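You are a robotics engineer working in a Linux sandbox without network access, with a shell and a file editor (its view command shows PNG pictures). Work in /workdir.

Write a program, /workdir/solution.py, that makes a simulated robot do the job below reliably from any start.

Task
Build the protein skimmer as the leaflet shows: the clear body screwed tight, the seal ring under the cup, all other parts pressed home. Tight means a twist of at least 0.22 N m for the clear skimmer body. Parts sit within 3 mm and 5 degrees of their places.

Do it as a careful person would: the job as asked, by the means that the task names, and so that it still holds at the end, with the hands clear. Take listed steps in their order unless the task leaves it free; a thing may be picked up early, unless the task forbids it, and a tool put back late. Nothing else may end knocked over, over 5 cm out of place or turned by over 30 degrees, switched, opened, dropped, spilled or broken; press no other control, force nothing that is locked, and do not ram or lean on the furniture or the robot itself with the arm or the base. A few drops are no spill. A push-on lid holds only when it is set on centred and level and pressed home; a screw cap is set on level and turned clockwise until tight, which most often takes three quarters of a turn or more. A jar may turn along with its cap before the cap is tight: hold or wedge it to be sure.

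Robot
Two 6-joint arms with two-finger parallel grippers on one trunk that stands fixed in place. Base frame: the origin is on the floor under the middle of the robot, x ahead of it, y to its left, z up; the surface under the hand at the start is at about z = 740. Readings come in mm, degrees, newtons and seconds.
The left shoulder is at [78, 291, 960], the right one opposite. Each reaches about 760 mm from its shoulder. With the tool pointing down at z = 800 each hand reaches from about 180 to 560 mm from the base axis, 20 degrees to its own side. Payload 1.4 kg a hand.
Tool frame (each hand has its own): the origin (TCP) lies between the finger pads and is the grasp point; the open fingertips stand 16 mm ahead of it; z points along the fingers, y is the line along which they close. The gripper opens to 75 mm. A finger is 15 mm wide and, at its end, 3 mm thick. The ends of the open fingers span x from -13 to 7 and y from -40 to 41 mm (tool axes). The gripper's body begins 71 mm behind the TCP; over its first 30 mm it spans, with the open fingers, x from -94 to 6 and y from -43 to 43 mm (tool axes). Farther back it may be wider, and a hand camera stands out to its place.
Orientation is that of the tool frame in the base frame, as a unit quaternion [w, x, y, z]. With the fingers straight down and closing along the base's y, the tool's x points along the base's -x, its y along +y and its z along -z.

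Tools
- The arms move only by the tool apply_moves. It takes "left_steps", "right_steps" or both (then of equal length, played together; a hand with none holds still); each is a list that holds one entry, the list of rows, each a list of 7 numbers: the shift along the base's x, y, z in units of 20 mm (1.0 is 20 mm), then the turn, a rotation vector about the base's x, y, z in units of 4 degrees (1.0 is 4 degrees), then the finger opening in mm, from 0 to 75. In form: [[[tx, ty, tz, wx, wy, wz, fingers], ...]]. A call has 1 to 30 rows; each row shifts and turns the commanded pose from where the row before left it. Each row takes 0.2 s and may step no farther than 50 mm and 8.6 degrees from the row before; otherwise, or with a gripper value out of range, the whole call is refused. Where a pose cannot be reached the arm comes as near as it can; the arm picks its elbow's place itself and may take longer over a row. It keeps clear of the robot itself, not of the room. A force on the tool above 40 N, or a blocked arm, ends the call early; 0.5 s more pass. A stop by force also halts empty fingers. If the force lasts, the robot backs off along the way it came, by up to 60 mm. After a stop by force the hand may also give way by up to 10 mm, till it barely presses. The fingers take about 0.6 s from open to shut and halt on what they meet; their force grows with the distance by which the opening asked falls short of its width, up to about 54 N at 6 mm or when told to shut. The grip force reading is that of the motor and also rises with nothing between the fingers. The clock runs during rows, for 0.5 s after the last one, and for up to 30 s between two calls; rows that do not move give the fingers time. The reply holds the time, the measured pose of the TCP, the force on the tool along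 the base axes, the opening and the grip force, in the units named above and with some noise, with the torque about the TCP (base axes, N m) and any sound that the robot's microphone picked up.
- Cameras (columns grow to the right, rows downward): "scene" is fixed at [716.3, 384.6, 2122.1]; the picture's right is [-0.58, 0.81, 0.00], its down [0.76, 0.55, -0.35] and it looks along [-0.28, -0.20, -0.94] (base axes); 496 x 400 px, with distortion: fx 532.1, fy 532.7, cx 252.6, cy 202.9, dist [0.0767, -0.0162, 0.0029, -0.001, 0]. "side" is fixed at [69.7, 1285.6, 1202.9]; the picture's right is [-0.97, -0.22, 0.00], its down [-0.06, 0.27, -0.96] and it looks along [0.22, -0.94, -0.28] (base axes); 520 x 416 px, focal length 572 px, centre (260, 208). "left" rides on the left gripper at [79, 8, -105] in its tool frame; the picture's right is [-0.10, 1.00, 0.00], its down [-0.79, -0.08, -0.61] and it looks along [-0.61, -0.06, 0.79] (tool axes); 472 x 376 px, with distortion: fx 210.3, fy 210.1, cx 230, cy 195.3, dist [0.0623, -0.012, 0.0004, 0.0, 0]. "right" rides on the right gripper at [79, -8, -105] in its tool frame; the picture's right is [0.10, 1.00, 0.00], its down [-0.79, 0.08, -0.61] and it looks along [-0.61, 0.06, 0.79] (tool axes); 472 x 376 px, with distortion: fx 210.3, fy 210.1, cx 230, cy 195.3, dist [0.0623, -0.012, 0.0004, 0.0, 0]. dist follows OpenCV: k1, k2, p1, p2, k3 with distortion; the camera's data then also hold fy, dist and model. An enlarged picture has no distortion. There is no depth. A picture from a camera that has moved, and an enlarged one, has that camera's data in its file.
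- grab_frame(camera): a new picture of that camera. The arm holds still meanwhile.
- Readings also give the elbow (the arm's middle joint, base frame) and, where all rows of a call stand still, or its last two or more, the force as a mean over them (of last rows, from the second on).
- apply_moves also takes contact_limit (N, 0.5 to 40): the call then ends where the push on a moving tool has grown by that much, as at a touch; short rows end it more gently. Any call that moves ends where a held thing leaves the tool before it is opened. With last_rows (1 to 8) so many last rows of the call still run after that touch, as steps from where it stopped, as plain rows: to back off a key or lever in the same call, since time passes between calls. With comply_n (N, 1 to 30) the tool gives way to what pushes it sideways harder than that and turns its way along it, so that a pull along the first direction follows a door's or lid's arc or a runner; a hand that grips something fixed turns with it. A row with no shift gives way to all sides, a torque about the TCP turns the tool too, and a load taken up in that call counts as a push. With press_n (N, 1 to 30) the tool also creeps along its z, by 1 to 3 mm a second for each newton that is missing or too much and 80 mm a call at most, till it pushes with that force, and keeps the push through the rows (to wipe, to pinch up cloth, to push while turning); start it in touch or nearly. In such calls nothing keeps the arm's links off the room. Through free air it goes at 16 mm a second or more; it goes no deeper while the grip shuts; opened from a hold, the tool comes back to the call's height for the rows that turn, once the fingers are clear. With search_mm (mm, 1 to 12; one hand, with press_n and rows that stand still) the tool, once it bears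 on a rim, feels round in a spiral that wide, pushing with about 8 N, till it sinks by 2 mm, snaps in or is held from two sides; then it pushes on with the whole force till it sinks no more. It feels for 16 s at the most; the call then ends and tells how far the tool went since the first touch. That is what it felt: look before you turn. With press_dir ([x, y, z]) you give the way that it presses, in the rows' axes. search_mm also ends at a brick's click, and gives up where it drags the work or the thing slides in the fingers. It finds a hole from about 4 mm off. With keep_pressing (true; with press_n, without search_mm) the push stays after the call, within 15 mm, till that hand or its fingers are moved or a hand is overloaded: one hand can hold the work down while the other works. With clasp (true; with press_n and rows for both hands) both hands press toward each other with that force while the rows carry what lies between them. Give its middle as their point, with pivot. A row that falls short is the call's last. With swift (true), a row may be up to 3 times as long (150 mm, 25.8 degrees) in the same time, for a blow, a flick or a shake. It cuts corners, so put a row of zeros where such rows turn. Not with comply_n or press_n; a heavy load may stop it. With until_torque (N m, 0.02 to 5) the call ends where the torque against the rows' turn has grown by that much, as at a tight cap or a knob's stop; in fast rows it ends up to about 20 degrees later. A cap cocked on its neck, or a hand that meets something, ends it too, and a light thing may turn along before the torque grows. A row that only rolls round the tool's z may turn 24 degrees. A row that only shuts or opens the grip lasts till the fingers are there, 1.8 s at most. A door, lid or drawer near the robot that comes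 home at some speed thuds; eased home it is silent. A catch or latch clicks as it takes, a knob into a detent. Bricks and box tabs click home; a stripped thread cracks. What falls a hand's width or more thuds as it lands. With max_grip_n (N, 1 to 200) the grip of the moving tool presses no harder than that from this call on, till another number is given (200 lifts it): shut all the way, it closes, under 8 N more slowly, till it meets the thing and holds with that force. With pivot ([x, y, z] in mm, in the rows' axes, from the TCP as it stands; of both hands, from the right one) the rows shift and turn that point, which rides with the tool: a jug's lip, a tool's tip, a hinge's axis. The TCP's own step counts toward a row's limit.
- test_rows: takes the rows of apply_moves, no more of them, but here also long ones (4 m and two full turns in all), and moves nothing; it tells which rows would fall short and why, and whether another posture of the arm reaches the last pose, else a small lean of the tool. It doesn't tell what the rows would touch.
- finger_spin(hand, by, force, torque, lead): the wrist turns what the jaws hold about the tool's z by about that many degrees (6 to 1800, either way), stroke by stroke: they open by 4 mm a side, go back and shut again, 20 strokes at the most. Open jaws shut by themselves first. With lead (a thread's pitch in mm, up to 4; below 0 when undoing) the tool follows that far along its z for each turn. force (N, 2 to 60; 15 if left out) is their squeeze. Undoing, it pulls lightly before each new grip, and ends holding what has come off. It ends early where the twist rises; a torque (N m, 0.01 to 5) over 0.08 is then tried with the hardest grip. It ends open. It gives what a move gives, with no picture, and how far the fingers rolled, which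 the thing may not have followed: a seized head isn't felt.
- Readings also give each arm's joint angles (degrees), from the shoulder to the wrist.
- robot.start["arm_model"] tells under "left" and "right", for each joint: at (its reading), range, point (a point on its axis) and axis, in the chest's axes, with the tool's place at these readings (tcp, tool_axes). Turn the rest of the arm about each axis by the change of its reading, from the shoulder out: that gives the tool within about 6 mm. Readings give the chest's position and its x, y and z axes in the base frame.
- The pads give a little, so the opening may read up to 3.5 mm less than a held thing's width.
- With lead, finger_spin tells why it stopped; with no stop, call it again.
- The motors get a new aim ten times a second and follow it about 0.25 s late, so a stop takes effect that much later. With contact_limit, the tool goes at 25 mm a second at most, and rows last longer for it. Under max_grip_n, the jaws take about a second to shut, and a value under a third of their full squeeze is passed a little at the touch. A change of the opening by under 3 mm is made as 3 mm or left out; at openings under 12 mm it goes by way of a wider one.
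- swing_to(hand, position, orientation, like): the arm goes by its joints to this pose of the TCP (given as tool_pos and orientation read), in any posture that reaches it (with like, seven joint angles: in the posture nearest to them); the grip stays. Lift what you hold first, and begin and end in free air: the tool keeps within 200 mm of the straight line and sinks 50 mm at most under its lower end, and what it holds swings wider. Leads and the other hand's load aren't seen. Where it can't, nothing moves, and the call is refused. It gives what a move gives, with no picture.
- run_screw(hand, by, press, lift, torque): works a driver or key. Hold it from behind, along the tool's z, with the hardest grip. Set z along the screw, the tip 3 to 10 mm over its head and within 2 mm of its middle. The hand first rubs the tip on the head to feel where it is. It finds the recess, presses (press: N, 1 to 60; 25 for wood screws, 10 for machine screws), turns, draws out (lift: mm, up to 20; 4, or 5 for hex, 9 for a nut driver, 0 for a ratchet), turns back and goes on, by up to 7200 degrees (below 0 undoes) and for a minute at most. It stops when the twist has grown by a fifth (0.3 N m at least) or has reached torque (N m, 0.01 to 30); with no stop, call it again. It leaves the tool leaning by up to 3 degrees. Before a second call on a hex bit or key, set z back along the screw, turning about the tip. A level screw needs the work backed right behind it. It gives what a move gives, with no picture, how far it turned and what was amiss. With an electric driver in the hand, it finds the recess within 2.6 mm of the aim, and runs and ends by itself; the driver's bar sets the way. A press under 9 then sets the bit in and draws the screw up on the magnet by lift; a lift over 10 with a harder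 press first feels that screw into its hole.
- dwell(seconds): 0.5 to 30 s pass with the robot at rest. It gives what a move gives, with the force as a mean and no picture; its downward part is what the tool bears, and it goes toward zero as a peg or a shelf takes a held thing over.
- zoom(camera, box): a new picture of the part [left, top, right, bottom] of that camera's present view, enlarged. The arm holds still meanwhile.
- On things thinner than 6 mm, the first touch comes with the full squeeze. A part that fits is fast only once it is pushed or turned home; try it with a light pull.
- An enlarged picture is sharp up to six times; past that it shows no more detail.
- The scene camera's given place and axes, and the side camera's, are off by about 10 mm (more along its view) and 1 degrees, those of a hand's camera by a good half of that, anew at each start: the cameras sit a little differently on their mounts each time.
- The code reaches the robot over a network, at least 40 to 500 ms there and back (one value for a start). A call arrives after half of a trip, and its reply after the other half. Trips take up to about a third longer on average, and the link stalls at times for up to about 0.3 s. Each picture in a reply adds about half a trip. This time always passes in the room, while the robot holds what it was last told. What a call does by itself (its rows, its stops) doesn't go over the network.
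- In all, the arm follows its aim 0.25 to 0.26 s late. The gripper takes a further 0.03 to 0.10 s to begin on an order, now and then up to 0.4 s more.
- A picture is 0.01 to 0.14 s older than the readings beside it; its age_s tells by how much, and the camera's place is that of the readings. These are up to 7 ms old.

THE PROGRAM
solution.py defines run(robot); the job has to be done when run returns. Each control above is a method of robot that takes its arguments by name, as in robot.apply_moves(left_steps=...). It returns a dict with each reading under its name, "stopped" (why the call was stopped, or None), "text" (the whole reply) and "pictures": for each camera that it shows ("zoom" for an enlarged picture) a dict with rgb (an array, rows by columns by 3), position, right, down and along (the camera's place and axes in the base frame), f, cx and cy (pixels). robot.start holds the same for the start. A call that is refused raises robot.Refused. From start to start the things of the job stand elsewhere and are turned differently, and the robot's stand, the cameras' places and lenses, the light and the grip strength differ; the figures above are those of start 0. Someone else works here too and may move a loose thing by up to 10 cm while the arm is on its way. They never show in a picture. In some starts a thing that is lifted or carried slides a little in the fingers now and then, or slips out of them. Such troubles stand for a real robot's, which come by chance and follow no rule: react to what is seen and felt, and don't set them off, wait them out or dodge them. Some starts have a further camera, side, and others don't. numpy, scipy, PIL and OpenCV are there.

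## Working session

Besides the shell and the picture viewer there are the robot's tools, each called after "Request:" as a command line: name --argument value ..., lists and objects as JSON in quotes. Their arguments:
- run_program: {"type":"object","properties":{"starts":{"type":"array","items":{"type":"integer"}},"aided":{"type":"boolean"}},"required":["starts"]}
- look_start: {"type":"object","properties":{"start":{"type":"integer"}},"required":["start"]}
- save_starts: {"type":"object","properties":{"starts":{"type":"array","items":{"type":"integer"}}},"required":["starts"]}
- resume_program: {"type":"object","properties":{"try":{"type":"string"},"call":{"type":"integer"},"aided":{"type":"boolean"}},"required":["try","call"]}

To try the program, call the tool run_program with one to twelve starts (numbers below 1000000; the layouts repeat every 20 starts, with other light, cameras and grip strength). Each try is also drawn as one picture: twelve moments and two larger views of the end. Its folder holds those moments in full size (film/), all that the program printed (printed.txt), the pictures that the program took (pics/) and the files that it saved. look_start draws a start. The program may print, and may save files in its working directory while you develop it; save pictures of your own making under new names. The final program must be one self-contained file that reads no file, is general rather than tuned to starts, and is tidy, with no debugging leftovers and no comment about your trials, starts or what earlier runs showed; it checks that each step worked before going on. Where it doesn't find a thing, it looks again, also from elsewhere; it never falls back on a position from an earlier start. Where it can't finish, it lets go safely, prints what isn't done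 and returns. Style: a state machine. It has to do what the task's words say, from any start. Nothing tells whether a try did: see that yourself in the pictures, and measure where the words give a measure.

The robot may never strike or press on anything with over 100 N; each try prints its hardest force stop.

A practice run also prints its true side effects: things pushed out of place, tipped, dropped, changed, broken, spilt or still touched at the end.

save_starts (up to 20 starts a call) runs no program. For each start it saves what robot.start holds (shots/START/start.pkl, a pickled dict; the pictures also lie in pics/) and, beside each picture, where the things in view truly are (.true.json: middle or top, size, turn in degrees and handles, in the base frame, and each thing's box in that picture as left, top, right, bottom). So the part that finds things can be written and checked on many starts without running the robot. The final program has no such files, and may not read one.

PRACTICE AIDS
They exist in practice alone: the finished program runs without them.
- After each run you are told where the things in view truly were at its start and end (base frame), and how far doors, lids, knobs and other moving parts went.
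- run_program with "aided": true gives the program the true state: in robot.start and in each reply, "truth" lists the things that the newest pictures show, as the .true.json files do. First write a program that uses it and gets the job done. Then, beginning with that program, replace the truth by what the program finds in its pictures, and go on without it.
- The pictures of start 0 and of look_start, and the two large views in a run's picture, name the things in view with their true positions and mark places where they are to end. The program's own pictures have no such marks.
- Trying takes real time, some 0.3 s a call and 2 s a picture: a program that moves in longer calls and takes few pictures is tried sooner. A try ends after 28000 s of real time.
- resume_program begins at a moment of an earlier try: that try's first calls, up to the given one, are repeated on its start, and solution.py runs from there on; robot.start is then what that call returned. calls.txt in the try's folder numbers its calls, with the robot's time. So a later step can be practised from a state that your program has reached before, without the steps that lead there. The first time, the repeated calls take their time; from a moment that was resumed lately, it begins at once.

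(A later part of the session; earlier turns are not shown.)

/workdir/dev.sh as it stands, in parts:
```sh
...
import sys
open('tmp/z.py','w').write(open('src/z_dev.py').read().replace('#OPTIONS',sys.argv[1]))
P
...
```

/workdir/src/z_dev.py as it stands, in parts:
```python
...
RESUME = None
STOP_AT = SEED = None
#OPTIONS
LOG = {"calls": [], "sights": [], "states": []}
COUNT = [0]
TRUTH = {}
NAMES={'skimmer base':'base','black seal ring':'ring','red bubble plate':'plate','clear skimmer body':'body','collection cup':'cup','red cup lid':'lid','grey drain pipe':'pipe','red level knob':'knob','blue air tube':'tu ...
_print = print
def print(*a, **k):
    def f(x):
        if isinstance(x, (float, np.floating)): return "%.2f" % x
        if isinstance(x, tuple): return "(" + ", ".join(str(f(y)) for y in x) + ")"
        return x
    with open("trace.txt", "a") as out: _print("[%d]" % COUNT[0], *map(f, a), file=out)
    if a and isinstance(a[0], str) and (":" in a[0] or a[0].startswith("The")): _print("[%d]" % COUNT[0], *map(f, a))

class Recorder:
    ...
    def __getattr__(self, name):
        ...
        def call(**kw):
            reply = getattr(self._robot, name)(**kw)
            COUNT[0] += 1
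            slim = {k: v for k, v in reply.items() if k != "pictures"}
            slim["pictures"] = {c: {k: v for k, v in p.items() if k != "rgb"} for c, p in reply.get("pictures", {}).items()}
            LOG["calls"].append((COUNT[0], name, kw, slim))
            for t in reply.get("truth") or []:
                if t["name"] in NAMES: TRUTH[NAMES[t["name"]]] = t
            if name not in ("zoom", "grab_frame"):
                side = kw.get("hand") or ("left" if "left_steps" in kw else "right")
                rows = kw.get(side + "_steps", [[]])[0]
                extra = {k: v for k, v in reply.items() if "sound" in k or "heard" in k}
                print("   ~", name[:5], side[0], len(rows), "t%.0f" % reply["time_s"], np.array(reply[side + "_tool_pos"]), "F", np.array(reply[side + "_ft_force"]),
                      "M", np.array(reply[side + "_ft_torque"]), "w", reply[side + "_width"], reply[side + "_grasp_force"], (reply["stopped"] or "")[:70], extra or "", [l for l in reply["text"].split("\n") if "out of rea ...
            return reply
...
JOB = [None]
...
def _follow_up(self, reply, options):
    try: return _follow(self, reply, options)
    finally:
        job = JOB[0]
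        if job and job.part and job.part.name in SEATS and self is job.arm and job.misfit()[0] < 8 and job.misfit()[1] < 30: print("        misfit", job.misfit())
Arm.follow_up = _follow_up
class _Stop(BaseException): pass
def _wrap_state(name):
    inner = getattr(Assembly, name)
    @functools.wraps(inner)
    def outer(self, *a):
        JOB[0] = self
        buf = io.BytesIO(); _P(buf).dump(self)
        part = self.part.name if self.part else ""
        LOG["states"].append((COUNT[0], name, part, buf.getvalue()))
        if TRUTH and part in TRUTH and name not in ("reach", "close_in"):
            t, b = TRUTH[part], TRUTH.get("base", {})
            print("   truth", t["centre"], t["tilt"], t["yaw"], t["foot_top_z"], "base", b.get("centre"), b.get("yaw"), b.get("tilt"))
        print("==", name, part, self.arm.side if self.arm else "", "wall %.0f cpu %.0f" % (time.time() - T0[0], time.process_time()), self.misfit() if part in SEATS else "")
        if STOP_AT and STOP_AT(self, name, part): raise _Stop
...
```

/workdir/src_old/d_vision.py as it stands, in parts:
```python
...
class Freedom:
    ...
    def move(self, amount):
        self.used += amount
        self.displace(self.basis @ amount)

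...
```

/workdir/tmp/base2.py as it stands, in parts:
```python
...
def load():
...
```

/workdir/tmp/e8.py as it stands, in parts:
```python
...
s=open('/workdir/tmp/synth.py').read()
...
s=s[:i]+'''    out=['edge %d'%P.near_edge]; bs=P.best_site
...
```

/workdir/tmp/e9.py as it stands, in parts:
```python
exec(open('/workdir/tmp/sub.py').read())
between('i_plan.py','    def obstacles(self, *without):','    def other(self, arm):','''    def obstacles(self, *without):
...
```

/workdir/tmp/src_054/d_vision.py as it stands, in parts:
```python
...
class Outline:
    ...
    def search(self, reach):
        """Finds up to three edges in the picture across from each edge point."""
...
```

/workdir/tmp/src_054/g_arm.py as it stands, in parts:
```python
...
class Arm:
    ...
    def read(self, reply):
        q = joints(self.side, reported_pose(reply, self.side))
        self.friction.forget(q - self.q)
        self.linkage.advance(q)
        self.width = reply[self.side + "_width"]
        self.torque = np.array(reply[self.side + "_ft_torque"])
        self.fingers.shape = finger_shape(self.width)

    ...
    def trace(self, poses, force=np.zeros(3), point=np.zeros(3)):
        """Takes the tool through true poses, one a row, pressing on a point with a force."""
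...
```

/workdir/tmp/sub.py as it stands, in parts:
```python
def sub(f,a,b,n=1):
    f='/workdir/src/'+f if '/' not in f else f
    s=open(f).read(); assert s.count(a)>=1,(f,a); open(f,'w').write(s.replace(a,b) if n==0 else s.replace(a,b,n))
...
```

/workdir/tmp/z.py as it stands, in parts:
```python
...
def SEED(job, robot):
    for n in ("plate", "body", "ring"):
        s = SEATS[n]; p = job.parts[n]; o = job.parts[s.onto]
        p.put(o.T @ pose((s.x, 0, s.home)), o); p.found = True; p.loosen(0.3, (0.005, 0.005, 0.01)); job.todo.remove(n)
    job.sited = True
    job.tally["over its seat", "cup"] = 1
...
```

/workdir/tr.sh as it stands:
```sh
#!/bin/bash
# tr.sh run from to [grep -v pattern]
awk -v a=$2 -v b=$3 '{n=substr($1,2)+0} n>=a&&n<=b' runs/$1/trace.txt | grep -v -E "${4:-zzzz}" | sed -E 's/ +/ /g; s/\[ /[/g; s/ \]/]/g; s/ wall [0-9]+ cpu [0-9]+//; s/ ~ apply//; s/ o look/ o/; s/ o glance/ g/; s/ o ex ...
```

View /workdir/tmp/a.png

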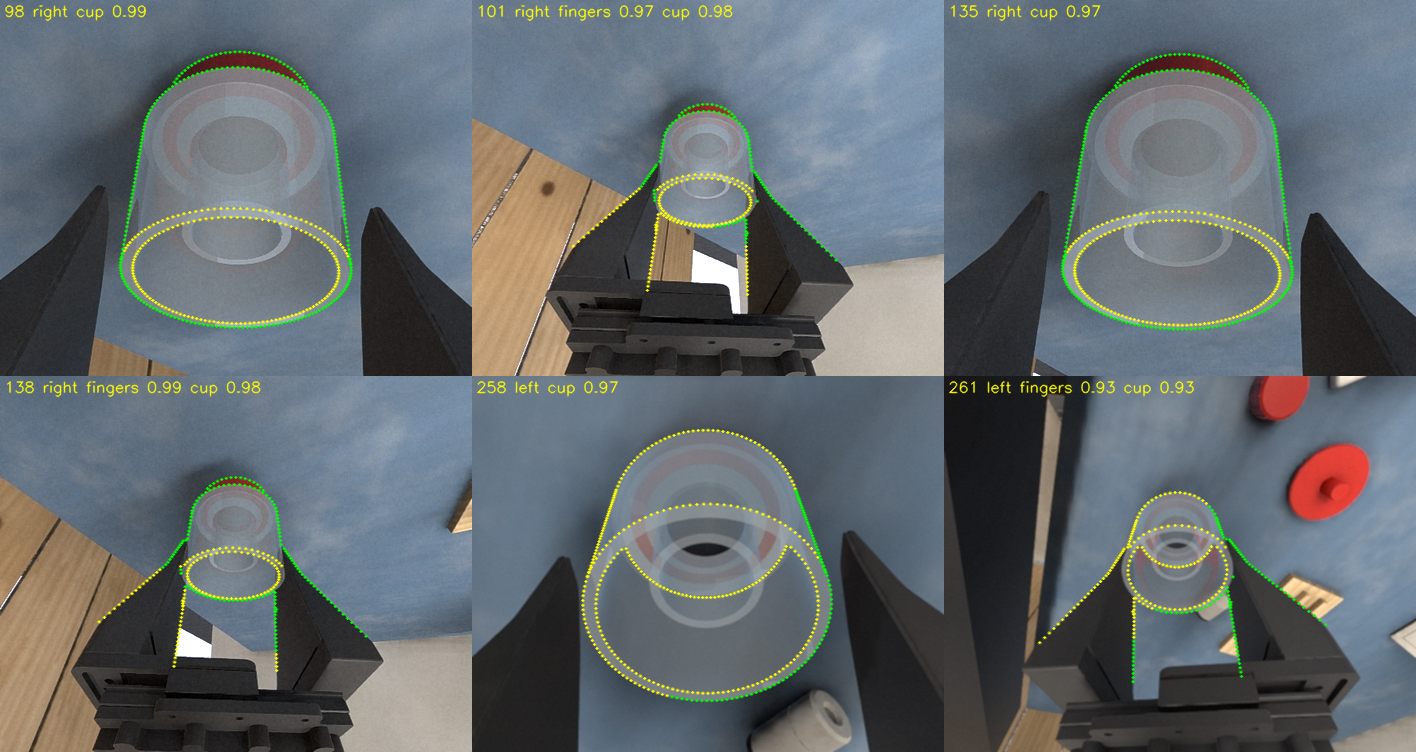

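```bash
cd /workdir && sed -n 1,62p src/i_plan.py; sed -n 20,45p src/c_shapes.py; python3 - <<'E'
import glob,re
# width read after gripping the cup, and through the carry
for f in sorted(glob.glob('runs/05[257]_*/trace.txt'))+sorted(glob.glob('runs/030_start7/trace.txt')):
    L=open(f).read().split('\n'); 
    for i,l in enumerate(L):
        if '== grasp cup' in l:
            side=l.split()[4][0]; ws=[]
            for m in L[i+1:i+60]:
                if '== release' in m or '== choose' in m or '== recover' in m: break
                g=re.search(r'~ apply %s .* w ([\d.]+) ([\d.]+)'%side,m)
                if g: ws.append(g.group(1)[:4]); F=g.group(2) if len(ws)==1 else F
            print(f[5:-10],side,F,' '.join(ws[:14]))
E
```

```text
# ------------------------------------------------------------------ planning

PINCH = vec(0, 0, 10.5)  # the middle of the finger pads


class Grasp(NamedTuple):
    """Where a part can be pinched."""
    height: float  # on its axis
    width: float  # of what lies between the pads
    shallow: float = 0.0  # how much nearer to the fingertips than the middle of the pads
    dip: float = 0.0  # how much deeper the fingertips then go, unless they meet what the part lies on
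    out: float = 0.0  # how far off the axis, for a part that is taken by its wall
    x: float = 0.0  # where that axis is in the part
    makeshift: bool = False  # good only for moving the part about on the table

    @property
    def opening(self):
        return min(75.0, self.width + 17)

    def hold(self, turn, lean=0.0, sign=1):
        """The tool's pose in the part's frame."""
        pinch = pose(self.x * EX + self.height * EZ) @ spin(2, turn) @ pose(np.multiply.outer(sign * self.out, EY))
        return pinch @ spin(1, math.pi - lean) @ pose(-PINCH - EZ * self.shallow)


class Seat(NamedTuple):
    """Where a part goes. Heights are those of its origin in the frame of the part that takes it."""
    onto: str
    x: float
    home: float
    mouth: float  # where the two first meet
    clear: float  # where it has passed all that it goes over
    radius: float  # of the joint
    drop: float = 0.0  # how far above home it is let go


GRASPS = {
    "base": [Grasp(44, 20), Grasp(37, 28, x=DRAIN_X, makeshift=True), Grasp(60, 18, x=PUMP_X, makeshift=True)],
    "plate": [Grasp(17, 18), Grasp(18.5, 18)],
    "body": [Grasp(130.5, 38), Grasp(132, 38), Grasp(102, 48, makeshift=True),
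             Grasp(78, 55, shallow=-3, makeshift=True), Grasp(4.5, 4.7, shallow=3, out=36.6, makeshift=True)],
    "ring": [Grasp(2, 4.6, shallow=7.5, dip=3, out=22)],
    "cup": [Grasp(46, 59)],
    "lid": [Grasp(22.5, 13), Grasp(24, 13)],
    "pipe": [Grasp(98, 20)],
    "knob": [Grasp(14, 28), Grasp(18, 28)],
    "tube": [Grasp(80, 7.8, shallow=5, dip=1.5)],
    "muffler": [Grasp(27, 26, shallow=3), Grasp(21, 26, shallow=3.5, makeshift=True)],
}
COLLAR = Grasp(116.5, 49)  # round the collar on the body's neck, which carries the ring
CREST = Grasp(2, 4.6, shallow=6.5, out=22)  # the highest point of a ring that hangs on the neck's rim
SEATS = {"plate": Seat("base", 0, 48, 62, 62, 5), "body": Seat("base", 0, 34, 45, 68, 34),
         "ring": Seat("body", 0, 117, 135, 135, 19, 24), "cup": Seat("body", 0, 121, 135, 135, 19),
         "lid": Seat("cup", 0, 55, 61.6, 61.6, 26), "pipe": Seat("base", DRAIN_X, 28, 44, 44, 10),
         "knob": Seat("pipe", 0, 99, 114.4, 114.4, 10), "tube": Seat("base", PUMP_X, 50, 66, 66, 4),
         "muffler": Seat("tube", 0, 86, 100, 100, 4)}
BACK_OFF, LEAST_BACK_OFF, LIFT, HOVER = 45.0, 18.0, 40.0, 16.0
FIRM_PUSH = 27.0  # N
HOPELESS = 50.0  # the cost of a part that can't be taken or can't be fitted
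HANDY = ("plate", "lid", "knob", "cup")  # parts that are easily moved out of the way


        box(WOOD, (-63, 9, 10), (3, 14.5, 19), fitted=False),
        box(WOOD, (-63, -14.5, 10), (3, -9, 19), fitted=False),
        Lathe(WOOD, [(5.3, 10), (11.7, 10), (11.7, 28), (5.3, 28)], pose(IN_HOLDER["tube"] * LEVEL))],
    "leaflet": [
        Block(WHITE, [(x, y, z) for x in (-210, 210) for y, z in ((-96.3, 0), (-96.3, 2), (52, 266), (54, 265))]),
        box(WHITE, (-210, -94, 0), (210, 97.5, 2))],
    "plate": [Lathe(RED, [(5.3, 0), (27, 0), (28, 1.2), (28, 4), (9, 4), (9, 20), (5.3, 20)])],
    "body": [
        Lathe(WHITE, [(34.3, 0), (39, 0), (39, 12.7), (34.3, 12.7)]),
        Lathe(WHITE, [(19, 112), (24.5, 112), (24.5, 117), (19, 117)]),
        Lathe(CLEAR, [(0, 12.7), (37.3, 12.7), (37.3, 42), (19.1, 100), (18.3, 112), (18.3, 135), (0, 135)])],
    "ring": [Lathe(BLACK, [(22 + 2.1 * math.sin(a), 2 - 2.1 * math.cos(a))
                           for a in np.arange(22.5, 360, 45) * DEG])],
    "cup": [
        Lathe(RED, [(18.6, 0), (24.1, 0), (24.1, 14.5), (18.6, 14.5)]),
        Lathe(MILKY, [(0, 14.5), (29.5, 14.5), (29.5, 61.6), (26.45, 61.6), (26.45, 17.5), (0, 17.5)])],
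    "lid": [Lathe(RED, [(0, 0), (25.6, 0), (25.6, 6.6), (29.5, 6.6), (29.5, 9.3), (6.5, 9.3), (6.5, 26), (0, 26)])],
    "pipe": [
        Lathe(GREY, [(7.5, 0), (10, 0), (10, 115), (7.5, 115)]),
        Lathe(BLACK, [(0, 0), (7.5, 0), (7.5, 115), (0, 115)], fitted=False)],
    "knob": [Lathe(RED, [(10.3, 0.6), (14, 0.6), (14, 25.3), (12.5, 26.8), (0, 26.8), (0, 16), (10.3, 16)])],
    "tube": [Lathe(BLUE, [(2, 0), (3.9, 0), (3.9, 100), (2, 100)])],
    "muffler": [
        Lathe(WHITE, [(4.3, 14), (4.3, 1.2), (5.5, 0), (11.5, 0), (13, 1.5), (13, 38.1), (0, 38.1), (0, 14)]),
        Lathe(BLACK, [(0, 38.1), (13, 38.1), (13, 40.6), (11.6, 42), (0, 42)])],
}
052_start112 r 50.90 57.8 57.8 57.8 57.8 57.8 74.8 74.8
052_start112 l 50.70 57.1 57.1 57.1 57.1 57.1 57.1 57.1 57.1 57.1 57.1 57.1 57.1 57.1 57.1
052_start74 r 55.80 57.2 57.2 56.8 56.8 56.8 56.8 56.4 56.4 56.4 56.4 56.4 56.8
052_start75 r 50.60 57.6 57.6 57.6 57.6 57.6 57.6 57.6 57.6 57.6 57.6 57.6 57.6
052_start76 r 52.40 57.0 57.0 57.0 57.0 57.0 57.0 57.0 57.0 57.0 57.0 57.0 57.0 57.0
052_start77 r 58.80 58.0 58.0 58.0 58.0 58.0 58.0 58.0 58.0 58.0 58.0 58.0 58.0 58.0 58.0
052_start78 r 56.80 57.6 57.6 57.6 57.6 57.6 74.5 74.5
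052_start78 l 56.30 57.6 57.4 57.3 57.3 57.3 57.3 57.3 57.3 57.3 57.3 57.3 57.1
052_start79 r 58.40 57.4 57.4 57.4 57.4 57.4 57.4 57.4 57.4 57.4 57.4 57.4 57.4 57.4
052_start80 r 54.10 56.9 56.9 56.9 56.9 56.9 56.9 56.9 56.9 56.9 56.9 56.9 56.9 56.9
052_start81 r 54.70 57.8 57.8 57.8 57.8 57.8 57.8 57.8 57.8 57.8 57.8 57.8 57.8 57.8 57.8
052_start84 r 51.30 57.1 57.1 57.1 57.1 57.1 57.1 57.1 57.1 57.1 57.1 57.1 57.0
052_start88 r 53.70 56.2 56.2 56.2 56.2 56.2 56.2 56.2 56.2 56.2 56.2 56.2 56.2
052_start92 r 50.70 57.8 57.8 57.8 57.8 57.8 57.8 74.7 74.7
052_start92 l 51.00 57.3 57.3 57.3 57.3 57.3 57.3 57.3 57.3 57.3 57.3 57.3 57.3 57.3 57.3
055_start125 r 58.30 57.0 57.0 57.0 57.0 57.0 57.0 57.0 57.0 57.0 57.0 57.0 57.0
055_start140 r 53.30 56.6 56.6 56.6 56.6 56.6 56.6 56.6 56.6 56.6 56.6 56.6
055_start141 r 54.60 57.8 57.8 57.8 57.8 57.8 57.8 57.8 57.8 57.8 57.8 57.8 57.8 57.8
055_start142 r 54.10 57.2 57.2 57.2 57.2 57.2 57.2 57.2 57.2 57.2 57.2 57.2 57.2
055_start143 r 50.80 57.8 57.8 57.8 57.8 57.8 57.8 57.8 57.8 57.8 57.8 57.8
055_start144 r 50.60 57.2 57.2 57.2 57.2 57.2 57.2 57.2 57.2 57.2 57.2 57.2 57.2 57.2 57.2
057_start125 r 57.90 56.3 56.3 0.00
057_start125 r 58.20 57.9 57.9 0.00
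057_start125 r 58.50 57.6 57.6 57.6 57.6 57.6 74.6 74.6
057_start125 r 57.40 57.0 57.0 57.0 57.0 57.0 57.0 74.9 74.9
057_start125 l 57.70 57.9 57.9 57.9 57.9 57.9 57.9 57.9 57.9 57.9 57.9 57.9 57.9
030_start7 r 51.40 57.8 0.00
030_start7 r 51.10 56.9 56.9 56.9 56.9 56.9 56.9 56.9 56.9 56.9 56.9 56.8
```

```bash
cd /workdir && cat tmp/job.py | head -40; export OMP_NUM_THREADS=1; cat > tmp/leans.py <<'E'
exec(open('tmp/job.py').read())
import glob,pickle,io,sys
class Stub:
    def __new__(c,*a): o=object.__new__(c); o.a=a; return o
    def __init__(s,*a): pass
def loadany(data):
    class U(pickle.Unpickler):
        def persistent_load(self,i):
            if i[0]=='class': return type(i[1],(Stub,),{})
            return None
    return U(io.BytesIO(data)).load()
rows=[]
for f in sorted(glob.glob('runs/0[345]*/log.pkl')):
    try: log=pickle.load(open(f,'rb'))
    except Exception as e: continue
    tr=open(f[:-7]+'trace.txt').read()
    S=log['states']
    for i,(c,name,part,data) in enumerate(S):
        if name=='grasp':
            end=next((s[0] for s in S[i+1:] if s[1] in('choose','release','recover')),None)
            if end is None: continue
            slip=any(l.startswith('[%d]'%end) and 'slipped' in l for l in tr.split('\n'))
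            j=loadany(data); m=j.move.a
            hold=[x for x in m if isinstance(x,np.ndarray) and x.shape==(4,4)][0]
            g=[x for x in m if isinstance(x,Stub)][0].a
            p=j.parts[part]; sl=np.degrees(np.arccos(np.clip(p.local[2,2],-1,1)))
            lean=np.degrees(np.arctan2(hold[2,0],-hold[2,2]))
            rows.append((part,g[0],round(sl/30)*30,round(lean),slip,f[5:-8]))
pickle.dump(rows,open('tmp/leans.pkl','wb'))
import collections
d=collections.defaultdict(lambda:[0,0])
for part,h,sl,lean,slip,_ in rows:
    if part in('cup','body','base'):
        k=(part,h,sl,int(round(lean/15)*15)); d[k][0]+=1; d[k][1]+=slip
for k in sorted(d): print(k,d[k])
print(collections.Counter((r[0],r[4]) for r in rows))
E
python3 tmp/leans.py
```

```text
exec(open('/workdir/exp/dev.py').read())
import io
np.set_printoptions(precision=2, suppress=True, linewidth=200, legacy="1.25")
def load_job(run, call, state=None):
    log = run_log(run)
    c, st, part, data = [s for s in log["states"] if s[0] == call and (state is None or s[1] == state)][0]
    class U(pickle.Unpickler):
        def persistent_load(self, i):
            return {"class": lambda: globals()[i[1]], "robot": lambda: None, "none": lambda: None, "shape": lambda: SHAPES[i[1]]}[i[0]]()
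    return U(io.BytesIO(data)).load()Traceback (most recent call last):
  File "/workdir/tmp/leans.py", line 16, in <module>
    tr=open(f[:-7]+'trace.txt').read()
       ~~~~^^^^^^^^^^^^^^^^^^^^
FileNotFoundError: [Errno 2] No such file or directory: 'runs/048_start57/trace.txt'
```

```bash
cd /workdir && export OMP_NUM_THREADS=1; sed -i "s/^    tr=open(f\[:-7\]+'trace.txt').read()/    if not os.path.exists(f[:-7]+'trace.txt'): continue\n    tr=open(f[:-7]+'trace.txt').read()/" tmp/leans.py; python3 tmp/leans.py 2>&1 | tail -70
```

```text
('base', 37, 0, -15) [5, 0]
('base', 37, 0, 0) [1, 0]
('base', 44, 0, -15) [5, 1]
('base', 44, 0, 0) [40, 4]
('base', 44, 0, 15) [11, 1]
('base', 60, 0, 15) [1, 0]
('body', 78, 90, -135) [6, 1]
('body', 78, 90, -120) [1, 1]
('body', 78, 90, 75) [1, 0]
('body', 102, 90, -135) [1, 0]
('body', 102, 90, 105) [4, 0]
('body', 130.5, 0, -30) [2, 0]
('body', 130.5, 0, -15) [3, 0]
('body', 130.5, 0, 0) [95, 7]
('body', 130.5, 90, -120) [6, 0]
('body', 130.5, 90, -105) [6, 0]
('body', 130.5, 90, -90) [6, 0]
('body', 130.5, 90, -75) [12, 0]
('body', 130.5, 90, -60) [20, 1]
('body', 130.5, 90, 45) [24, 0]
('body', 130.5, 90, 60) [13, 2]
('body', 130.5, 90, 75) [8, 1]
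('body', 132, 90, -90) [6, 0]
('cup', 46, 0, -30) [10, 0]
('cup', 46, 0, -15) [76, 3]
('cup', 46, 0, 0) [7, 0]
('cup', 46, 90, 45) [1, 0]
('cup', 46, 90, 105) [1, 0]
Counter({('body', False): 201, ('muffler', False): 137, ('cup', False): 92, ('ring', False): 91, ('plate', False): 84, ('lid', False): 84, ('pipe', False): 80, ('knob', False): 79, ('tube', False): 75, ('base', False): 57, ('body', True): 13, ('base', True): 6, ('cup', True): 3, ('ring', True): 2})
```

```bash
cd /workdir && python3 - <<'E'
exec(open('tmp/sub.py').read())
sub('z_dev.py','STOP_AT = SEED = None\n','STOP_AT = SEED = DROPS = None\n')
sub('z_dev.py','''            reply = getattr(self._robot, name)(**kw)
''','''            job = JOB[0]
            if DROPS and name == "apply_moves" and job.arm.held and job.arm.side + "_steps" in kw and any(f.name == "travel" for f in traceback.extract_stack()):
                if not RNG:
                    RNG.append(np.random.default_rng(int(self.start["pictures"]["scene"]["rgb"].sum()))); RNG.append(DROPS(RNG[0]))
                if job.arm.held.name in RNG[1] and RNG[0].random() < 0.8:
                    RNG[1].remove(job.arm.held.name)
                    key = job.arm.side + "_steps"; rows = [list(r) for r in kw[key][0]]
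                    k = int(RNG[0].integers(len(rows))); rows = rows[:k + 2]
                    for r in rows[k:]: r[6] = min(75, job.arm.width + 10)
                    self._robot.apply_moves(**{key: [rows]}); COUNT[0] += 1
                    print("drop test: the", job.arm.held.name, "in row", k, "of", len(kw[key][0]))
                    kw = {key: [[[0] * 7] * 2]}
                    reply = {**self._robot.apply_moves(**kw), "stopped": "the held thing left the tool"}
                else: reply = getattr(self._robot, name)(**kw)
            else: reply = getattr(self._robot, name)(**kw)
''')
sub('z_dev.py','TRUTH = {}\n','TRUTH = {}\nRNG = []\n')
E
./dev.sh 'DROPS = lambda r: ["cup", str(r.choice(["body", "body", "base", "cup"]))]
STOP_AT = lambda job, state, part: "cup" not in job.todo'
```

```text
(no output)
```

Request:
run_program --starts '[145,146,147,148,149,150,151,152,153,154]' --aided true

```text
start 145: the program ran to its end; ended at 547 s after 456 calls; force stops 0; side effects: none; picture: runs/058_start145/film.png
truly, at the start (base frame, mm): skimmer base middle [441.0, 159.0, 773.0], turned -76.0 degrees; black seal ring middle [436.0, -134.0, 761.0], turned -90.0 degrees; red bubble plate middle [252.0, -52.0, 750.0], turned 145.0 degrees; clear skimmer body middle [272.0, 323.0, 773.0], turned 64.0 degrees; collection cup middle [320.0, -423.0, 771.0], turned 156.0 degrees; red cup lid middle [356.0, -4.0, 753.0], turned -119.0 degrees; grey drain pipe middle [391.0, 314.0, 797.0], turned -62.0 degrees; red level knob middle [278.0, 24.0, 754.0], turned 34.0 degrees; blue air tube middle [436.0, -216.0, 800.0], turned -90.0 degrees; white air muffler middle [339.0, -155.0, 753.0], turned -106.0 degrees; skimmer parts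 holder middle [436.0, -164.0, 754.0], turned -90.0 degrees
truly, at the end (base frame, mm): skimmer base middle [282.0, 141.0, 773.0], turned 135.0 degrees; black seal ring middle [282.0, 140.0, 893.0], turned 97.0 degrees; red bubble plate middle [282.0, 141.0, 798.0], turned 178.0 degrees; clear skimmer body middle [282.0, 141.0, 842.0], turned -25.0 degrees; collection cup middle [282.0, 141.0, 926.0], turned -130.0 degrees; red cup lid middle [356.0, -4.0, 753.0], turned -119.0 degrees; grey drain pipe middle [391.0, 314.0, 797.0], turned -62.0 degrees; red level knob middle [278.0, 24.0, 754.0], turned 34.0 degrees; blue air tube middle [436.0, -216.0, 800.0], turned -90.0 degrees; white air muffler middle [339.0, -155.0, 753.0], turned -106.0 degrees; skimmer parts holder middle [436.0, -164.0, 754.0], turned -90.0 degrees; leaflet middle [690.0, 97.0, 873.0], turned -88.0 degrees
[295] reach: the cup is not where it was
[334] drop test: the cup in row 2 of 27
[335] line_up: the cup has slipped out of the fingers
[388] drop test: the cup in row 3 of 7
[389] set_down: the cup has slipped out of the fingers
wall 594 cpu 69 calls 456

start 146: the program ran to its end; ended at 749 s after 488 calls; force stops 0; side effects: none; picture: runs/058_start146/film.png
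truly, at the start (base frame, mm): skimmer base middle [345.0, 33.0, 773.0], turned 20.0 degrees; black seal ring middle [536.0, -40.0, 761.0], turned -106.0 degrees; red bubble plate middle [493.0, 236.0, 750.0], turned -112.0 degrees; clear skimmer body middle [328.0, 257.0, 773.0], turned -17.0 degrees; collection cup middle [483.0, -254.0, 771.0], turned 136.0 degrees; red cup lid middle [275.0, -295.0, 753.0], turned 154.0 degrees; grey drain pipe middle [497.0, 501.0, 797.0], turned -114.0 degrees; red level knob middle [285.0, 170.0, 754.0], turned 5.0 degrees; blue air tube middle [514.0, -119.0, 800.0], turned -106.0 degrees; white air muffler middle [280.0, -136.0, 753.0], turned -93.0 degrees; skimmer parts holder middle [528.0, -69.0, 754.0], turned -106.0 degrees
truly, at the end (base frame, mm): skimmer base middle [345.0, 33.0, 773.0], turned 20.0 degrees; black seal ring middle [345.0, 32.0, 893.0], turned -47.0 degrees; red bubble plate middle [345.0, 33.0, 798.0], turned -153.0 degrees; clear skimmer body middle [345.0, 33.0, 842.0], turned -62.0 degrees; collection cup middle [345.0, 33.0, 926.0], turned 75.0 degrees; red cup lid middle [275.0, -295.0, 753.0], turned 154.0 degrees; grey drain pipe middle [497.0, 501.0, 797.0], turned -114.0 degrees; red level knob middle [285.0, 170.0, 754.0], turned 5.0 degrees; blue air tube middle [513.0, -122.0, 800.0], turned -105.0 degrees; white air muffler middle [280.0, -136.0, 753.0], turned -93.0 degrees; skimmer parts holder middle [526.0, -72.0, 754.0], turned -105.0 degrees; leaflet middle [721.0, 172.0, 873.0], turned -94.0 degrees
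[95] drop test: the body in row 22 of 23
[96] set_down: the body has slipped out of the fingers
[398] drop test: the cup in row 3 of 17
[399] line_up: the cup has slipped out of the fingers
wall 818 cpu 96 calls 488

start 147: the program ran to its end; ended at 666 s after 475 calls; force stops 0; side effects: none; picture: runs/058_start147/film.png
truly, at the start (base frame, mm): skimmer base middle [538.0, -93.0, 773.0], turned 78.0 degrees; black seal ring middle [468.0, -274.0, 761.0], turned -97.0 degrees; red bubble plate middle [358.0, 89.0, 750.0], turned -72.0 degrees; clear skimmer body middle [508.0, 171.0, 773.0], turned -61.0 degrees; collection cup middle [350.0, -509.0, 771.0], turned -16.0 degrees; red cup lid middle [332.0, -18.0, 753.0], turned 70.0 degrees; grey drain pipe middle [634.0, 226.0, 797.0], turned -99.0 degrees; red level knob middle [409.0, -109.0, 754.0], turned -94.0 degrees; blue air tube middle [459.0, -355.0, 800.0], turned -97.0 degrees; white air muffler middle [530.0, -429.0, 753.0], turned -104.0 degrees; skimmer parts holder middle [465.0, -303.0, 754.0], turned -97.0 degrees
truly, at the end (base frame, mm): skimmer base middle [317.0, -157.0, 773.0], turned 90.0 degrees; black seal ring middle [317.0, -157.0, 893.0], turned -57.0 degrees; red bubble plate middle [317.0, -157.0, 798.0], turned -29.0 degrees; clear skimmer body middle [317.0, -157.0, 842.0], turned -70.0 degrees; collection cup middle [317.0, -157.0, 926.0], turned 41.0 degrees; red cup lid middle [332.0, -18.0, 753.0], turned 70.0 degrees; grey drain pipe middle [634.0, 226.0, 797.0], turned -99.0 degrees; red level knob middle [409.0, -109.0, 754.0], turned -94.0 degrees; blue air tube middle [459.0, -355.0, 800.0], turned -97.0 degrees; white air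 muffler middle [530.0, -429.0, 753.0], turned -104.0 degrees; skimmer parts holder middle [465.0, -303.0, 754.0], turned -97.0 degrees
[136] drop test: the body in row 9 of 20
[137] set_down: the body has slipped out of the fingers
[413] drop test: the cup in row 4 of 16
[414] line_up: the cup has slipped out of the fingers
wall 758 cpu 95 calls 475

start 148: the program ran to its end; ended at 683 s after 468 calls; force stops 0; side effects: none; picture: runs/058_start148/film.png
truly, at the start (base frame, mm): skimmer base middle [444.0, 5.0, 773.0], turned -67.0 degrees; black seal ring middle [358.0, -266.0, 761.0], turned -56.0 degrees; red bubble plate middle [267.0, -131.0, 750.0], turned -11.0 degrees; clear skimmer body middle [606.0, 386.0, 773.0], turned -140.0 degrees; collection cup middle [580.0, -488.0, 771.0], turned 150.0 degrees; red cup lid middle [305.0, 45.0, 753.0], turned -116.0 degrees; grey drain pipe middle [521.0, 224.0, 797.0], turned -57.0 degrees; red level knob middle [454.0, 315.0, 754.0], turned 175.0 degrees; blue air tube middle [404.0, -333.0, 800.0], turned -56.0 degrees; white air muffler middle [572.0, -110.0, 753.0], turned -112.0 degrees; skimmer parts holder middle [374.0, -290.0, 754.0], turned -56.0 degrees
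truly, at the end (base frame, mm): skimmer base middle [377.0, -72.0, 773.0], turned 121.0 degrees; black seal ring middle [377.0, -72.0, 893.0], turned -55.0 degrees; red bubble plate middle [377.0, -72.0, 798.0], turned -40.0 degrees; clear skimmer body middle [377.0, -72.0, 842.0], turned -39.0 degrees; collection cup middle [377.0, -72.0, 926.0], turned -144.0 degrees; red cup lid middle [305.0, 45.0, 753.0], turned -116.0 degrees; grey drain pipe middle [521.0, 224.0, 797.0], turned -57.0 degrees; red level knob middle [454.0, 315.0, 754.0], turned 175.0 degrees; blue air tube middle [404.0, -333.0, 800.0], turned -56.0 degrees; white air muffler middle [572.0, -110.0, 753.0], turned -112.0 degrees; skimmer parts holder middle [374.0, -290.0, 754.0], turned -56.0 degrees; leaflet middle [751.0, 3.0, 873.0], turned -87.0 degrees
[127] drop test: the body in row 17 of 21
[128] set_down: the body has slipped out of the fingers
[400] drop test: the cup in row 10 of 21
[401] line_up: the cup has slipped out of the fingers
wall 721 cpu 70 calls 468

start 149: the program ran to its end; ended at 653 s after 381 calls; force stops 0; side effects: none; picture: runs/058_start149/film.png
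truly, at the start (base frame, mm): skimmer base middle [349.0, -31.0, 773.0], turned -24.0 degrees; black seal ring middle [346.0, -223.0, 761.0], turned -67.0 degrees; red bubble plate middle [403.0, 416.0, 750.0], turned 123.0 degrees; clear skimmer body middle [530.0, 255.0, 773.0], turned 51.0 degrees; collection cup middle [393.0, -452.0, 771.0], turned 1.0 degrees; red cup lid middle [523.0, -191.0, 753.0], turned 82.0 degrees; grey drain pipe middle [312.0, 308.0, 797.0], turned -102.0 degrees; red level knob middle [196.0, 15.0, 754.0], turned -162.0 degrees; blue air tube middle [378.0, -298.0, 800.0], turned -67.0 degrees; white air muffler middle [236.0, -390.0, 753.0], turned -15.0 degrees; skimmer parts holder middle [358.0, -250.0, 754.0], turned -67.0 degrees
truly, at the end (base frame, mm): skimmer base middle [284.0, -40.0, 773.0], turned 75.0 degrees; black seal ring middle [284.0, -40.0, 893.0], turned 10.0 degrees; red bubble plate middle [284.0, -40.0, 798.0], turned 43.0 degrees; clear skimmer body middle [284.0, -40.0, 842.0], turned 149.0 degrees; collection cup middle [284.0, -40.0, 926.0], turned 76.0 degrees; red cup lid middle [523.0, -191.0, 753.0], turned 82.0 degrees; grey drain pipe middle [312.0, 308.0, 797.0], turned -102.0 degrees; red level knob middle [196.0, 15.0, 754.0], turned -162.0 degrees; blue air tube middle [378.0, -298.0, 800.0], turned -67.0 degrees; white air muffler middle [236.0, -390.0, 753.0], turned -15.0 degrees; skimmer parts holder middle [358.0, -250.0, 754.0], turned -67.0 degrees
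wall 657 cpu 54 calls 381

start 150: the program ran to its end; ended at 1131 s after 1085 calls; force stops 0; side effects: none; picture: runs/058_start150/film.png
truly, at the start (base frame, mm): skimmer base middle [409.0, -75.0, 773.0], turned -127.0 degrees; black seal ring middle [324.0, -251.0, 761.0], turned -88.0 degrees; red bubble plate middle [217.0, -47.0, 750.0], turned 4.0 degrees; clear skimmer body middle [262.0, 459.0, 773.0], turned 108.0 degrees; collection cup middle [441.0, -506.0, 771.0], turned -138.0 degrees; red cup lid middle [227.0, -377.0, 753.0], turned -73.0 degrees; grey drain pipe middle [307.0, 341.0, 797.0], turned -52.0 degrees; red level knob middle [403.0, 102.0, 754.0], turned 49.0 degrees; blue air tube middle [328.0, -333.0, 800.0], turned -88.0 degrees; white air muffler middle [330.0, -411.0, 753.0], turned 18.0 degrees; skimmer parts holder middle [326.0, -281.0, 754.0], turned -88.0 degrees
truly, at the end (base frame, mm): skimmer base middle [346.0, -41.0, 773.0], turned 75.0 degrees; black seal ring middle [345.0, -41.0, 893.0], turned 25.0 degrees; red bubble plate middle [346.0, -41.0, 798.0], turned -70.0 degrees; clear skimmer body middle [346.0, -41.0, 842.0], turned -153.0 degrees; collection cup middle [905.0, -459.0, 770.0], turned -15.0 degrees; red cup lid middle [227.0, -377.0, 753.0], turned -73.0 degrees; grey drain pipe middle [307.0, 341.0, 797.0], turned -52.0 degrees; red level knob middle [403.0, 102.0, 754.0], turned 49.0 degrees; blue air tube middle [328.0, -332.0, 800.0], turned -88.0 degrees; white air muffler middle [330.0, -411.0, 753.0], turned 18.0 degrees; skimmer parts holder middle [326.0, -280.0, 754.0], turned -88.0 degrees
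[353] drop test: the cup in row 16 of 20
[354] line_up: the cup has slipped out of the fingers
[427] choose: there is no way to bring the cup home
[515] choose: the cup is nowhere to be seen
[586] choose: there is no way to bring the cup home
[657] choose: there is no way to bring the cup home
[729] choose: there is no way to bring the cup home
[801] choose: there is no way to bring the cup home
[871] choose: there is no way to bring the cup home
[941] choose: there is no way to bring the cup home
[1012] choose: there is no way to bring the cup home
[1084] choose: there is no way to bring the cup home
[1085] Not fitted: cup, lid, pipe, knob, tube, muffler
wall 1120 cpu 124 calls 1085

start 151: the program ran to its end; ended at 743 s after 509 calls; force stops 0; side effects: none; picture: runs/058_start151/film.png
truly, at the start (base frame, mm): skimmer base middle [455.0, 78.0, 773.0], turned -30.0 degrees; black seal ring middle [485.0, -93.0, 761.0], turned -83.0 degrees; red bubble plate middle [435.0, 440.0, 750.0], turned -144.0 degrees; clear skimmer body middle [413.0, 273.0, 773.0], turned -147.0 degrees; collection cup middle [364.0, -126.0, 771.0], turned -42.0 degrees; red cup lid middle [660.0, -309.0, 753.0], turned 70.0 degrees; grey drain pipe middle [523.0, 380.0, 797.0], turned -59.0 degrees; red level knob middle [607.0, 42.0, 754.0], turned 3.0 degrees; blue air tube middle [495.0, -174.0, 800.0], turned -83.0 degrees; white air muffler middle [505.0, -320.0, 753.0], turned -110.0 degrees; skimmer parts holder middle [489.0, -123.0, 754.0], turned -83.0 degrees
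truly, at the end (base frame, mm): skimmer base middle [316.0, 40.0, 773.0], turned 90.0 degrees; black seal ring middle [317.0, 40.0, 893.0], turned -32.0 degrees; red bubble plate middle [316.0, 40.0, 798.0], turned 157.0 degrees; clear skimmer body middle [316.0, 40.0, 842.0], turned -83.0 degrees; collection cup middle [316.0, 40.0, 926.0], turned -131.0 degrees; red cup lid middle [660.0, -309.0, 753.0], turned 70.0 degrees; grey drain pipe middle [523.0, 380.0, 797.0], turned -59.0 degrees; red level knob middle [607.0, 42.0, 754.0], turned 3.0 degrees; blue air tube middle [494.0, -174.0, 800.0], turned -82.0 degrees; white air muffler middle [505.0, -320.0, 753.0], turned -110.0 degrees; skimmer parts holder middle [487.0, -123.0, 754.0], turned -82.0 degrees
[126] drop test: the body in row 6 of 29
[127] set_down: the body has slipped out of the fingers
[373] drop test: the cup in row 0 of 13
[374] line_up: the cup has slipped out of the fingers
wall 758 cpu 76 calls 509

start 152: the program ran to its end; ended at 1443 s after 967 calls; force stops 0; side effects: sk body on the floor; picture: runs/058_start152/film.png
truly, at the start (base frame, mm): skimmer base middle [568.0, 85.0, 773.0], turned 119.0 degrees; black seal ring middle [404.0, -51.0, 761.0], turned -92.0 degrees; red bubble plate middle [355.0, 128.0, 750.0], turned -14.0 degrees; clear skimmer body middle [541.0, 351.0, 773.0], turned 72.0 degrees; collection cup middle [523.0, -355.0, 771.0], turned 70.0 degrees; red cup lid middle [465.0, -215.0, 753.0], turned 98.0 degrees; grey drain pipe middle [628.0, 423.0, 797.0], turned -68.0 degrees; red level knob middle [399.0, 218.0, 754.0], turned 53.0 degrees; blue air tube middle [401.0, -133.0, 800.0], turned -92.0 degrees; white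 air muffler middle [628.0, -197.0, 753.0], turned 80.0 degrees; skimmer parts holder middle [403.0, -81.0, 754.0], turned -92.0 degrees
truly, at the end (base frame, mm): skimmer base middle [451.0, 120.0, 773.0], turned 60.0 degrees; black seal ring middle [404.0, -51.0, 761.0], turned -92.0 degrees; red bubble plate middle [451.0, 120.0, 798.0], turned 11.0 degrees; collection cup middle [523.0, -355.0, 771.0], turned 70.0 degrees; red cup lid middle [465.0, -215.0, 753.0], turned 98.0 degrees; grey drain pipe middle [628.0, 423.0, 797.0], turned -68.0 degrees; red level knob middle [399.0, 218.0, 754.0], turned 53.0 degrees; blue air tube middle [401.0, -133.0, 800.0], turned -92.0 degrees; white air muffler middle [628.0, -197.0, 753.0], turned 80.0 degrees
[64] drop test: the base in row 7 of 9
[65] set_down: the base has slipped out of the fingers
[175] set_down: the body has slipped out of the fingers
[257] choose: the body is nowhere to be seen
[336] choose: the body is nowhere to be seen
[414] choose: the body is nowhere to be seen
[493] choose: the body is nowhere to be seen
[572] choose: the body is nowhere to be seen
[650] choose: the body is nowhere to be seen
[728] choose: the body is nowhere to be seen
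[806] choose: the body is nowhere to be seen
[887] choose: the body is nowhere to be seen
[966] choose: the body is nowhere to be seen
[967] Not fitted: body, ring, cup, lid, pipe, knob, tube, muffler
wall 1605 cpu 534 calls 967

start 153: the program ran to its end; ended at 598 s after 462 calls; force stops 0; side effects: none; picture: runs/058_start153/film.png
truly, at the start (base frame, mm): skimmer base middle [509.0, 38.0, 773.0], turned -2.0 degrees; black seal ring middle [428.0, -263.0, 761.0], turned -117.0 degrees; red bubble plate middle [616.0, 345.0, 750.0], turned 143.0 degrees; clear skimmer body middle [436.0, 186.0, 773.0], turned -79.0 degrees; collection cup middle [583.0, -396.0, 771.0], turned -105.0 degrees; red cup lid middle [492.0, -462.0, 753.0], turned -177.0 degrees; grey drain pipe middle [372.0, 357.0, 797.0], turned -79.0 degrees; red level knob middle [554.0, 147.0, 754.0], turned -78.0 degrees; blue air tube middle [391.0, -336.0, 800.0], turned -117.0 degrees; white air muffler middle [532.0, -203.0, 753.0], turned -154.0 degrees; skimmer parts holder middle [414.0, -290.0, 754.0], turned -117.0 degrees
truly, at the end (base frame, mm): skimmer base middle [328.0, -81.0, 773.0], turned 90.0 degrees; black seal ring middle [328.0, -82.0, 893.0], turned 17.0 degrees; red bubble plate middle [328.0, -81.0, 798.0], turned 87.0 degrees; clear skimmer body middle [328.0, -81.0, 842.0], turned -140.0 degrees; collection cup middle [328.0, -81.0, 926.0], turned -55.0 degrees; red cup lid middle [492.0, -462.0, 753.0], turned -177.0 degrees; grey drain pipe middle [372.0, 357.0, 797.0], turned -79.0 degrees; red level knob middle [554.0, 147.0, 754.0], turned -78.0 degrees; blue air tube middle [391.0, -336.0, 800.0], turned -117.0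 degrees; white air muffler middle [532.0, -203.0, 753.0], turned -154.0 degrees; skimmer parts holder middle [414.0, -290.0, 754.0], turned -117.0 degrees
[54] reach: the base is not where it was
[177] drop test: the body in row 5 of 30
[178] set_down: the body has slipped out of the fingers
wall 669 cpu 81 calls 462

start 154: the program ran to its end; ended at 1178 s after 1022 calls; force stops 0; side effects: none; picture: runs/058_start154/film.png
truly, at the start (base frame, mm): skimmer base middle [379.0, -73.0, 773.0], turned 118.0 degrees; black seal ring middle [490.0, -277.0, 761.0], turned -95.0 degrees; red bubble plate middle [442.0, 105.0, 750.0], turned 33.0 degrees; clear skimmer body middle [590.0, 346.0, 773.0], turned -113.0 degrees; collection cup middle [357.0, -410.0, 771.0], turned 176.0 degrees; red cup lid middle [589.0, -237.0, 753.0], turned -87.0 degrees; grey drain pipe middle [405.0, 335.0, 797.0], turned -87.0 degrees; red level knob middle [543.0, -30.0, 754.0], turned -100.0 degrees; blue air tube middle [482.0, -359.0, 800.0], turned -95.0 degrees; white air muffler middle [440.0, -473.0, 753.0], turned -160.0 degrees; skimmer parts holder middle [487.0, -307.0, 754.0], turned -95.0 degrees
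truly, at the end (base frame, mm): skimmer base middle [379.0, -73.0, 773.0], turned 118.0 degrees; black seal ring middle [379.0, -73.0, 893.0], turned -158.0 degrees; red bubble plate middle [379.0, -73.0, 798.0], turned 17.0 degrees; clear skimmer body middle [379.0, -73.0, 842.0], turned -109.0 degrees; collection cup middle [379.0, -73.0, 926.0], turned -77.0 degrees; red cup lid middle [589.0, -237.0, 753.0], turned -87.0 degrees; grey drain pipe middle [405.0, 335.0, 797.0], turned -87.0 degrees; red level knob middle [543.0, -30.0, 754.0], turned -100.0 degrees; blue air tube middle [484.0, -363.0, 800.0], turned -87.0 degrees; white air muffler middle [440.0, -473.0, 753.0], turned -160.0 degrees; skimmer parts holder middle [488.0, -308.0, 754.0], turned -95.0 degrees
[106] drop test: the body in row 2 of 3
[107] set_down: the body has slipped out of the fingers
[218] reach: the body is not where it was
[330] reach: the body is not where it was
[431] choose: the body is nowhere to be seen
[528] reach: the body is not where it was
[623] reach: the body is not where it was
[909] drop test: the cup in row 13 of 18
[910] line_up: the cup has slipped out of the fingers
wall 1388 cpu 302 calls 1022
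```

```bash
cd /workdir && ./tr.sh 058_start152 166 178 | cut -c1-200; grep truth runs/058_start152/trace.txt | sed -n '22,40p' | cut -c1-90; echo; grep "truth\|examine.*body\|not where\|nowhere" runs/058_start154/trace.txt | awk -F'[][]' '$2>104 && $2<760' | cut -c1-100 | awk '!s[substr($0,index($0," "))]++' | head -70
```

```text
[166] l 9 [556.3 412.4 772.6] F [-0.1 1.3 1.3] M [-0.05 0 -0.04] w 54.60 0.10 
[166] == close_in body left [181.93 10.2 99.58]
[167] l 8 [557.9 411.7 769.9] F [-3.6 -0.5 0.7] M [-0.01 0 -0.04] w 54.60 0.10 
[168] l 8 [554.9 410.4 768] F [1.2 -0.2 0] M [-0.01 0.04 0.02] w 54.60 0.10 
[169] l 8 [554.9 411.2 766.2] F [-5.5 -3 0.2] M [-0.03 0.01 -0.02] w 54.60 0.10 
[170] o left body 0.92/0/131/0.7
[170] truth [538, 352, 773] 100 99 [719, 826] base [451, 120, 773] 60 0
[170] == grasp body left [182.07 10.18 99.57]
[171] l 2 [555.9 412 766.3] F [4.7 1.9 1.1] M [-0.08 0.03 -0.02] w 36.50 51.30 
[172] l 8 [553 410 801.9] F [5.8 2.5 -2.6] M [0.07 -0.03 0] w 36.50 50 
[173] o left fingers 0.80/0/79/0.2; body 0.88/0/107/0.1
[173] truth [535, 350, 808] 100 96 [754, 861] base [451, 120, 773] 60 0
[173] == set_down body left [179.41 46 99.62]
[174] l 30 [552.4 -174.8 944.5] F [8.4 -6.2 -1.2] M [0.05 0.07 -0.01] w 36.50 51 
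[175] l 14 [350.9 -351.9 950.9] F [1.2 -1.6 1.1] M [0.06 0.02 -0.05] w 0 35.10 stopped in row 14 (left hand): the held thing left the tool; the comma 
[175] set_down: the body has slipped out of the fingers
[175] truth [173, -470, 722] 119 126 [652, 792] base [451, 120, 773] 60 0
[175] == recover body left [490.07 29.67 3.2]
[176] ~ swing l 0 [351.4 -352.3 956.3] F [1.7 -5.6 -1.5] M [0.02 0.02 0] w 0 34.70 {'heard': 'thud, thud, thud'} 
[176] truth [-488, -661, 67] 90 -174 [11, 123] base [451, 120, 773] 60 0
[176] == get_clear body left [490.07 29.67 3.2]
[177] l 2 [351.4 -352.2 957.6] F [1.2 -2.4 -1] M [0.06 0 -0.03] w 54.60 0 
[178] l 8 [331.9 -311.9 949.7] F [1.3 -3.3 -1.1] M [0.08 -0.02 -0.01] w 54.60 0 
[178] truth [-546, -612, 33] 100 -172 [-23, 88] base [451, 120, 773] 60 0
[178] == survey body left [490.07 29.67 3.2]
[175]    truth [173.0, -470.0, 722.0] 119 126.00 [652.0, 792.0] base [451.0, 120.0, 773.0]
[176]    truth [-488.0, -661.0, 67.0] 90 -174.00 [11.0, 123.0] base [451.0, 120.0, 773.0] 
[178]    truth [-546.0, -612.0, 33.0] 100 -172.00 [-23.0, 88.0] base [451.0, 120.0, 773.0]
[199]    truth [-533.0, -611.0, 33.0] 100 -172.00 [-26.0, 91.0] base [451.0, 120.0, 773.0]
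[257]    truth [-533.0, -611.0, 33.0] 100 -172.00 [-26.0, 91.0] base [451.0, 120.0, 773.0]
[257]    truth [-533.0, -611.0, 33.0] 100 -172.00 [-26.0, 91.0] base [451.0, 120.0, 773.0]
[257]    truth [-533.0, -611.0, 33.0] 100 -172.00 [-26.0, 91.0] base [451.0, 120.0, 773.0]
[258]    truth [-533.0, -611.0, 33.0] 100 -172.00 [-26.0, 91.0] base [451.0, 120.0, 773.0]
[277]    truth [-533.0, -611.0, 33.0] 100 -172.00 [-26.0, 91.0] base [451.0, 120.0, 773.0]
[336]    truth [-533.0, -611.0, 33.0] 100 -172.00 [-26.0, 91.0] base [451.0, 120.0, 773.0]
[336]    truth [-533.0, -611.0, 33.0] 100 -172.00 [-26.0, 91.0] base [451.0, 120.0, 773.0]
[336]    truth [-533.0, -611.0, 33.0] 100 -172.00 [-26.0, 91.0] base [451.0, 120.0, 773.0]
[337]    truth [-533.0, -611.0, 33.0] 100 -172.00 [-26.0, 91.0] base [451.0, 120.0, 773.0]
[356]    truth [-533.0, -611.0, 33.0] 100 -172.00 [-26.0, 91.0] base [451.0, 120.0, 773.0]
[414]    truth [-533.0, -611.0, 33.0] 100 -172.00 [-26.0, 91.0] base [451.0, 120.0, 773.0]
[414]    truth [-533.0, -611.0, 33.0] 100 -172.00 [-26.0, 91.0] base [451.0, 120.0, 773.0]
[414]    truth [-533.0, -611.0, 33.0] 100 -172.00 [-26.0, 91.0] base [451.0, 120.0, 773.0]
[415]    truth [-533.0, -611.0, 33.0] 100 -172.00 [-26.0, 91.0] base [451.0, 120.0, 773.0]
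[434]    truth [-533.0, -611.0, 33.0] 100 -172.00 [-26.0, 91.0] base [451.0, 120.0, 773.0]

[107]    truth [485.0, -325.0, 785.0] 103 -18.00 [729.0, 840.0] base [379.0, -73.0, 773.0] 118.00 0
[136]    o examine scene body 0.62/2/281/1.0
[218] reach: the body is not where it was
[225]    o examine scene body 0.62/1/283/1.6
[356]    o examine scene body!missing 0.45/1/286/3.8
[357]    o examine scene body!missing 0.25/0/292/0.8
[375]    o examine left body!missing 0.14/0/159/1.3
[400]    o examine left body!missing 0.22/0/38/0.7
[404]    o examine left body!missing 0.12/1/353/1.4
[427]    o examine right body!missing 0.17/0/32/1.1
[431] choose: the body is nowhere to be seen
[458]    o examine scene body 0.63/2/281/0.7
[535]    o examine scene body 0.62/1/281/0.7
[651]    o examine scene body 0.50/5/301/9.7
[682]    truth [482.0, -325.0, 820.0] 104 -18.00 [763.0, 876.0] base [379.0, -73.0, 773.0] 118.00 0
[693]    truth [305.0, 99.0, 773.0] 100 -11.00 [717.0, 828.0] base [379.0, -73.0, 773.0] 118.00 0
[707]    truth [300.0, 98.0, 811.0] 101 -11.00 [754.0, 868.0] base [379.0, -73.0, 773.0] 118.00 0
[719]    truth [359.0, -300.0, 808.0] 0 129.00 [740.0, 875.0] base [379.0, -73.0, 773.0] 118.00 0
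[735]    truth [355.0, -299.0, 847.0] 0 129.00 [779.0, 915.0] base [379.0, -73.0, 773.0] 118.00 0
[750]    truth [380.0, -73.0, 857.0] 0 71.00 [789.0, 925.0] base [379.0, -73.0, 773.0] 118.00 0
[754]    truth [379.0, -73.0, 846.0] 0 71.00 [779.0, 914.0] base [379.0, -73.0, 773.0] 118.00 0
[757]    truth [379.0, -73.0, 846.0] 0 45.00 [778.0, 913.0] base [379.0, -73.0, 773.0] 118.00 0
```

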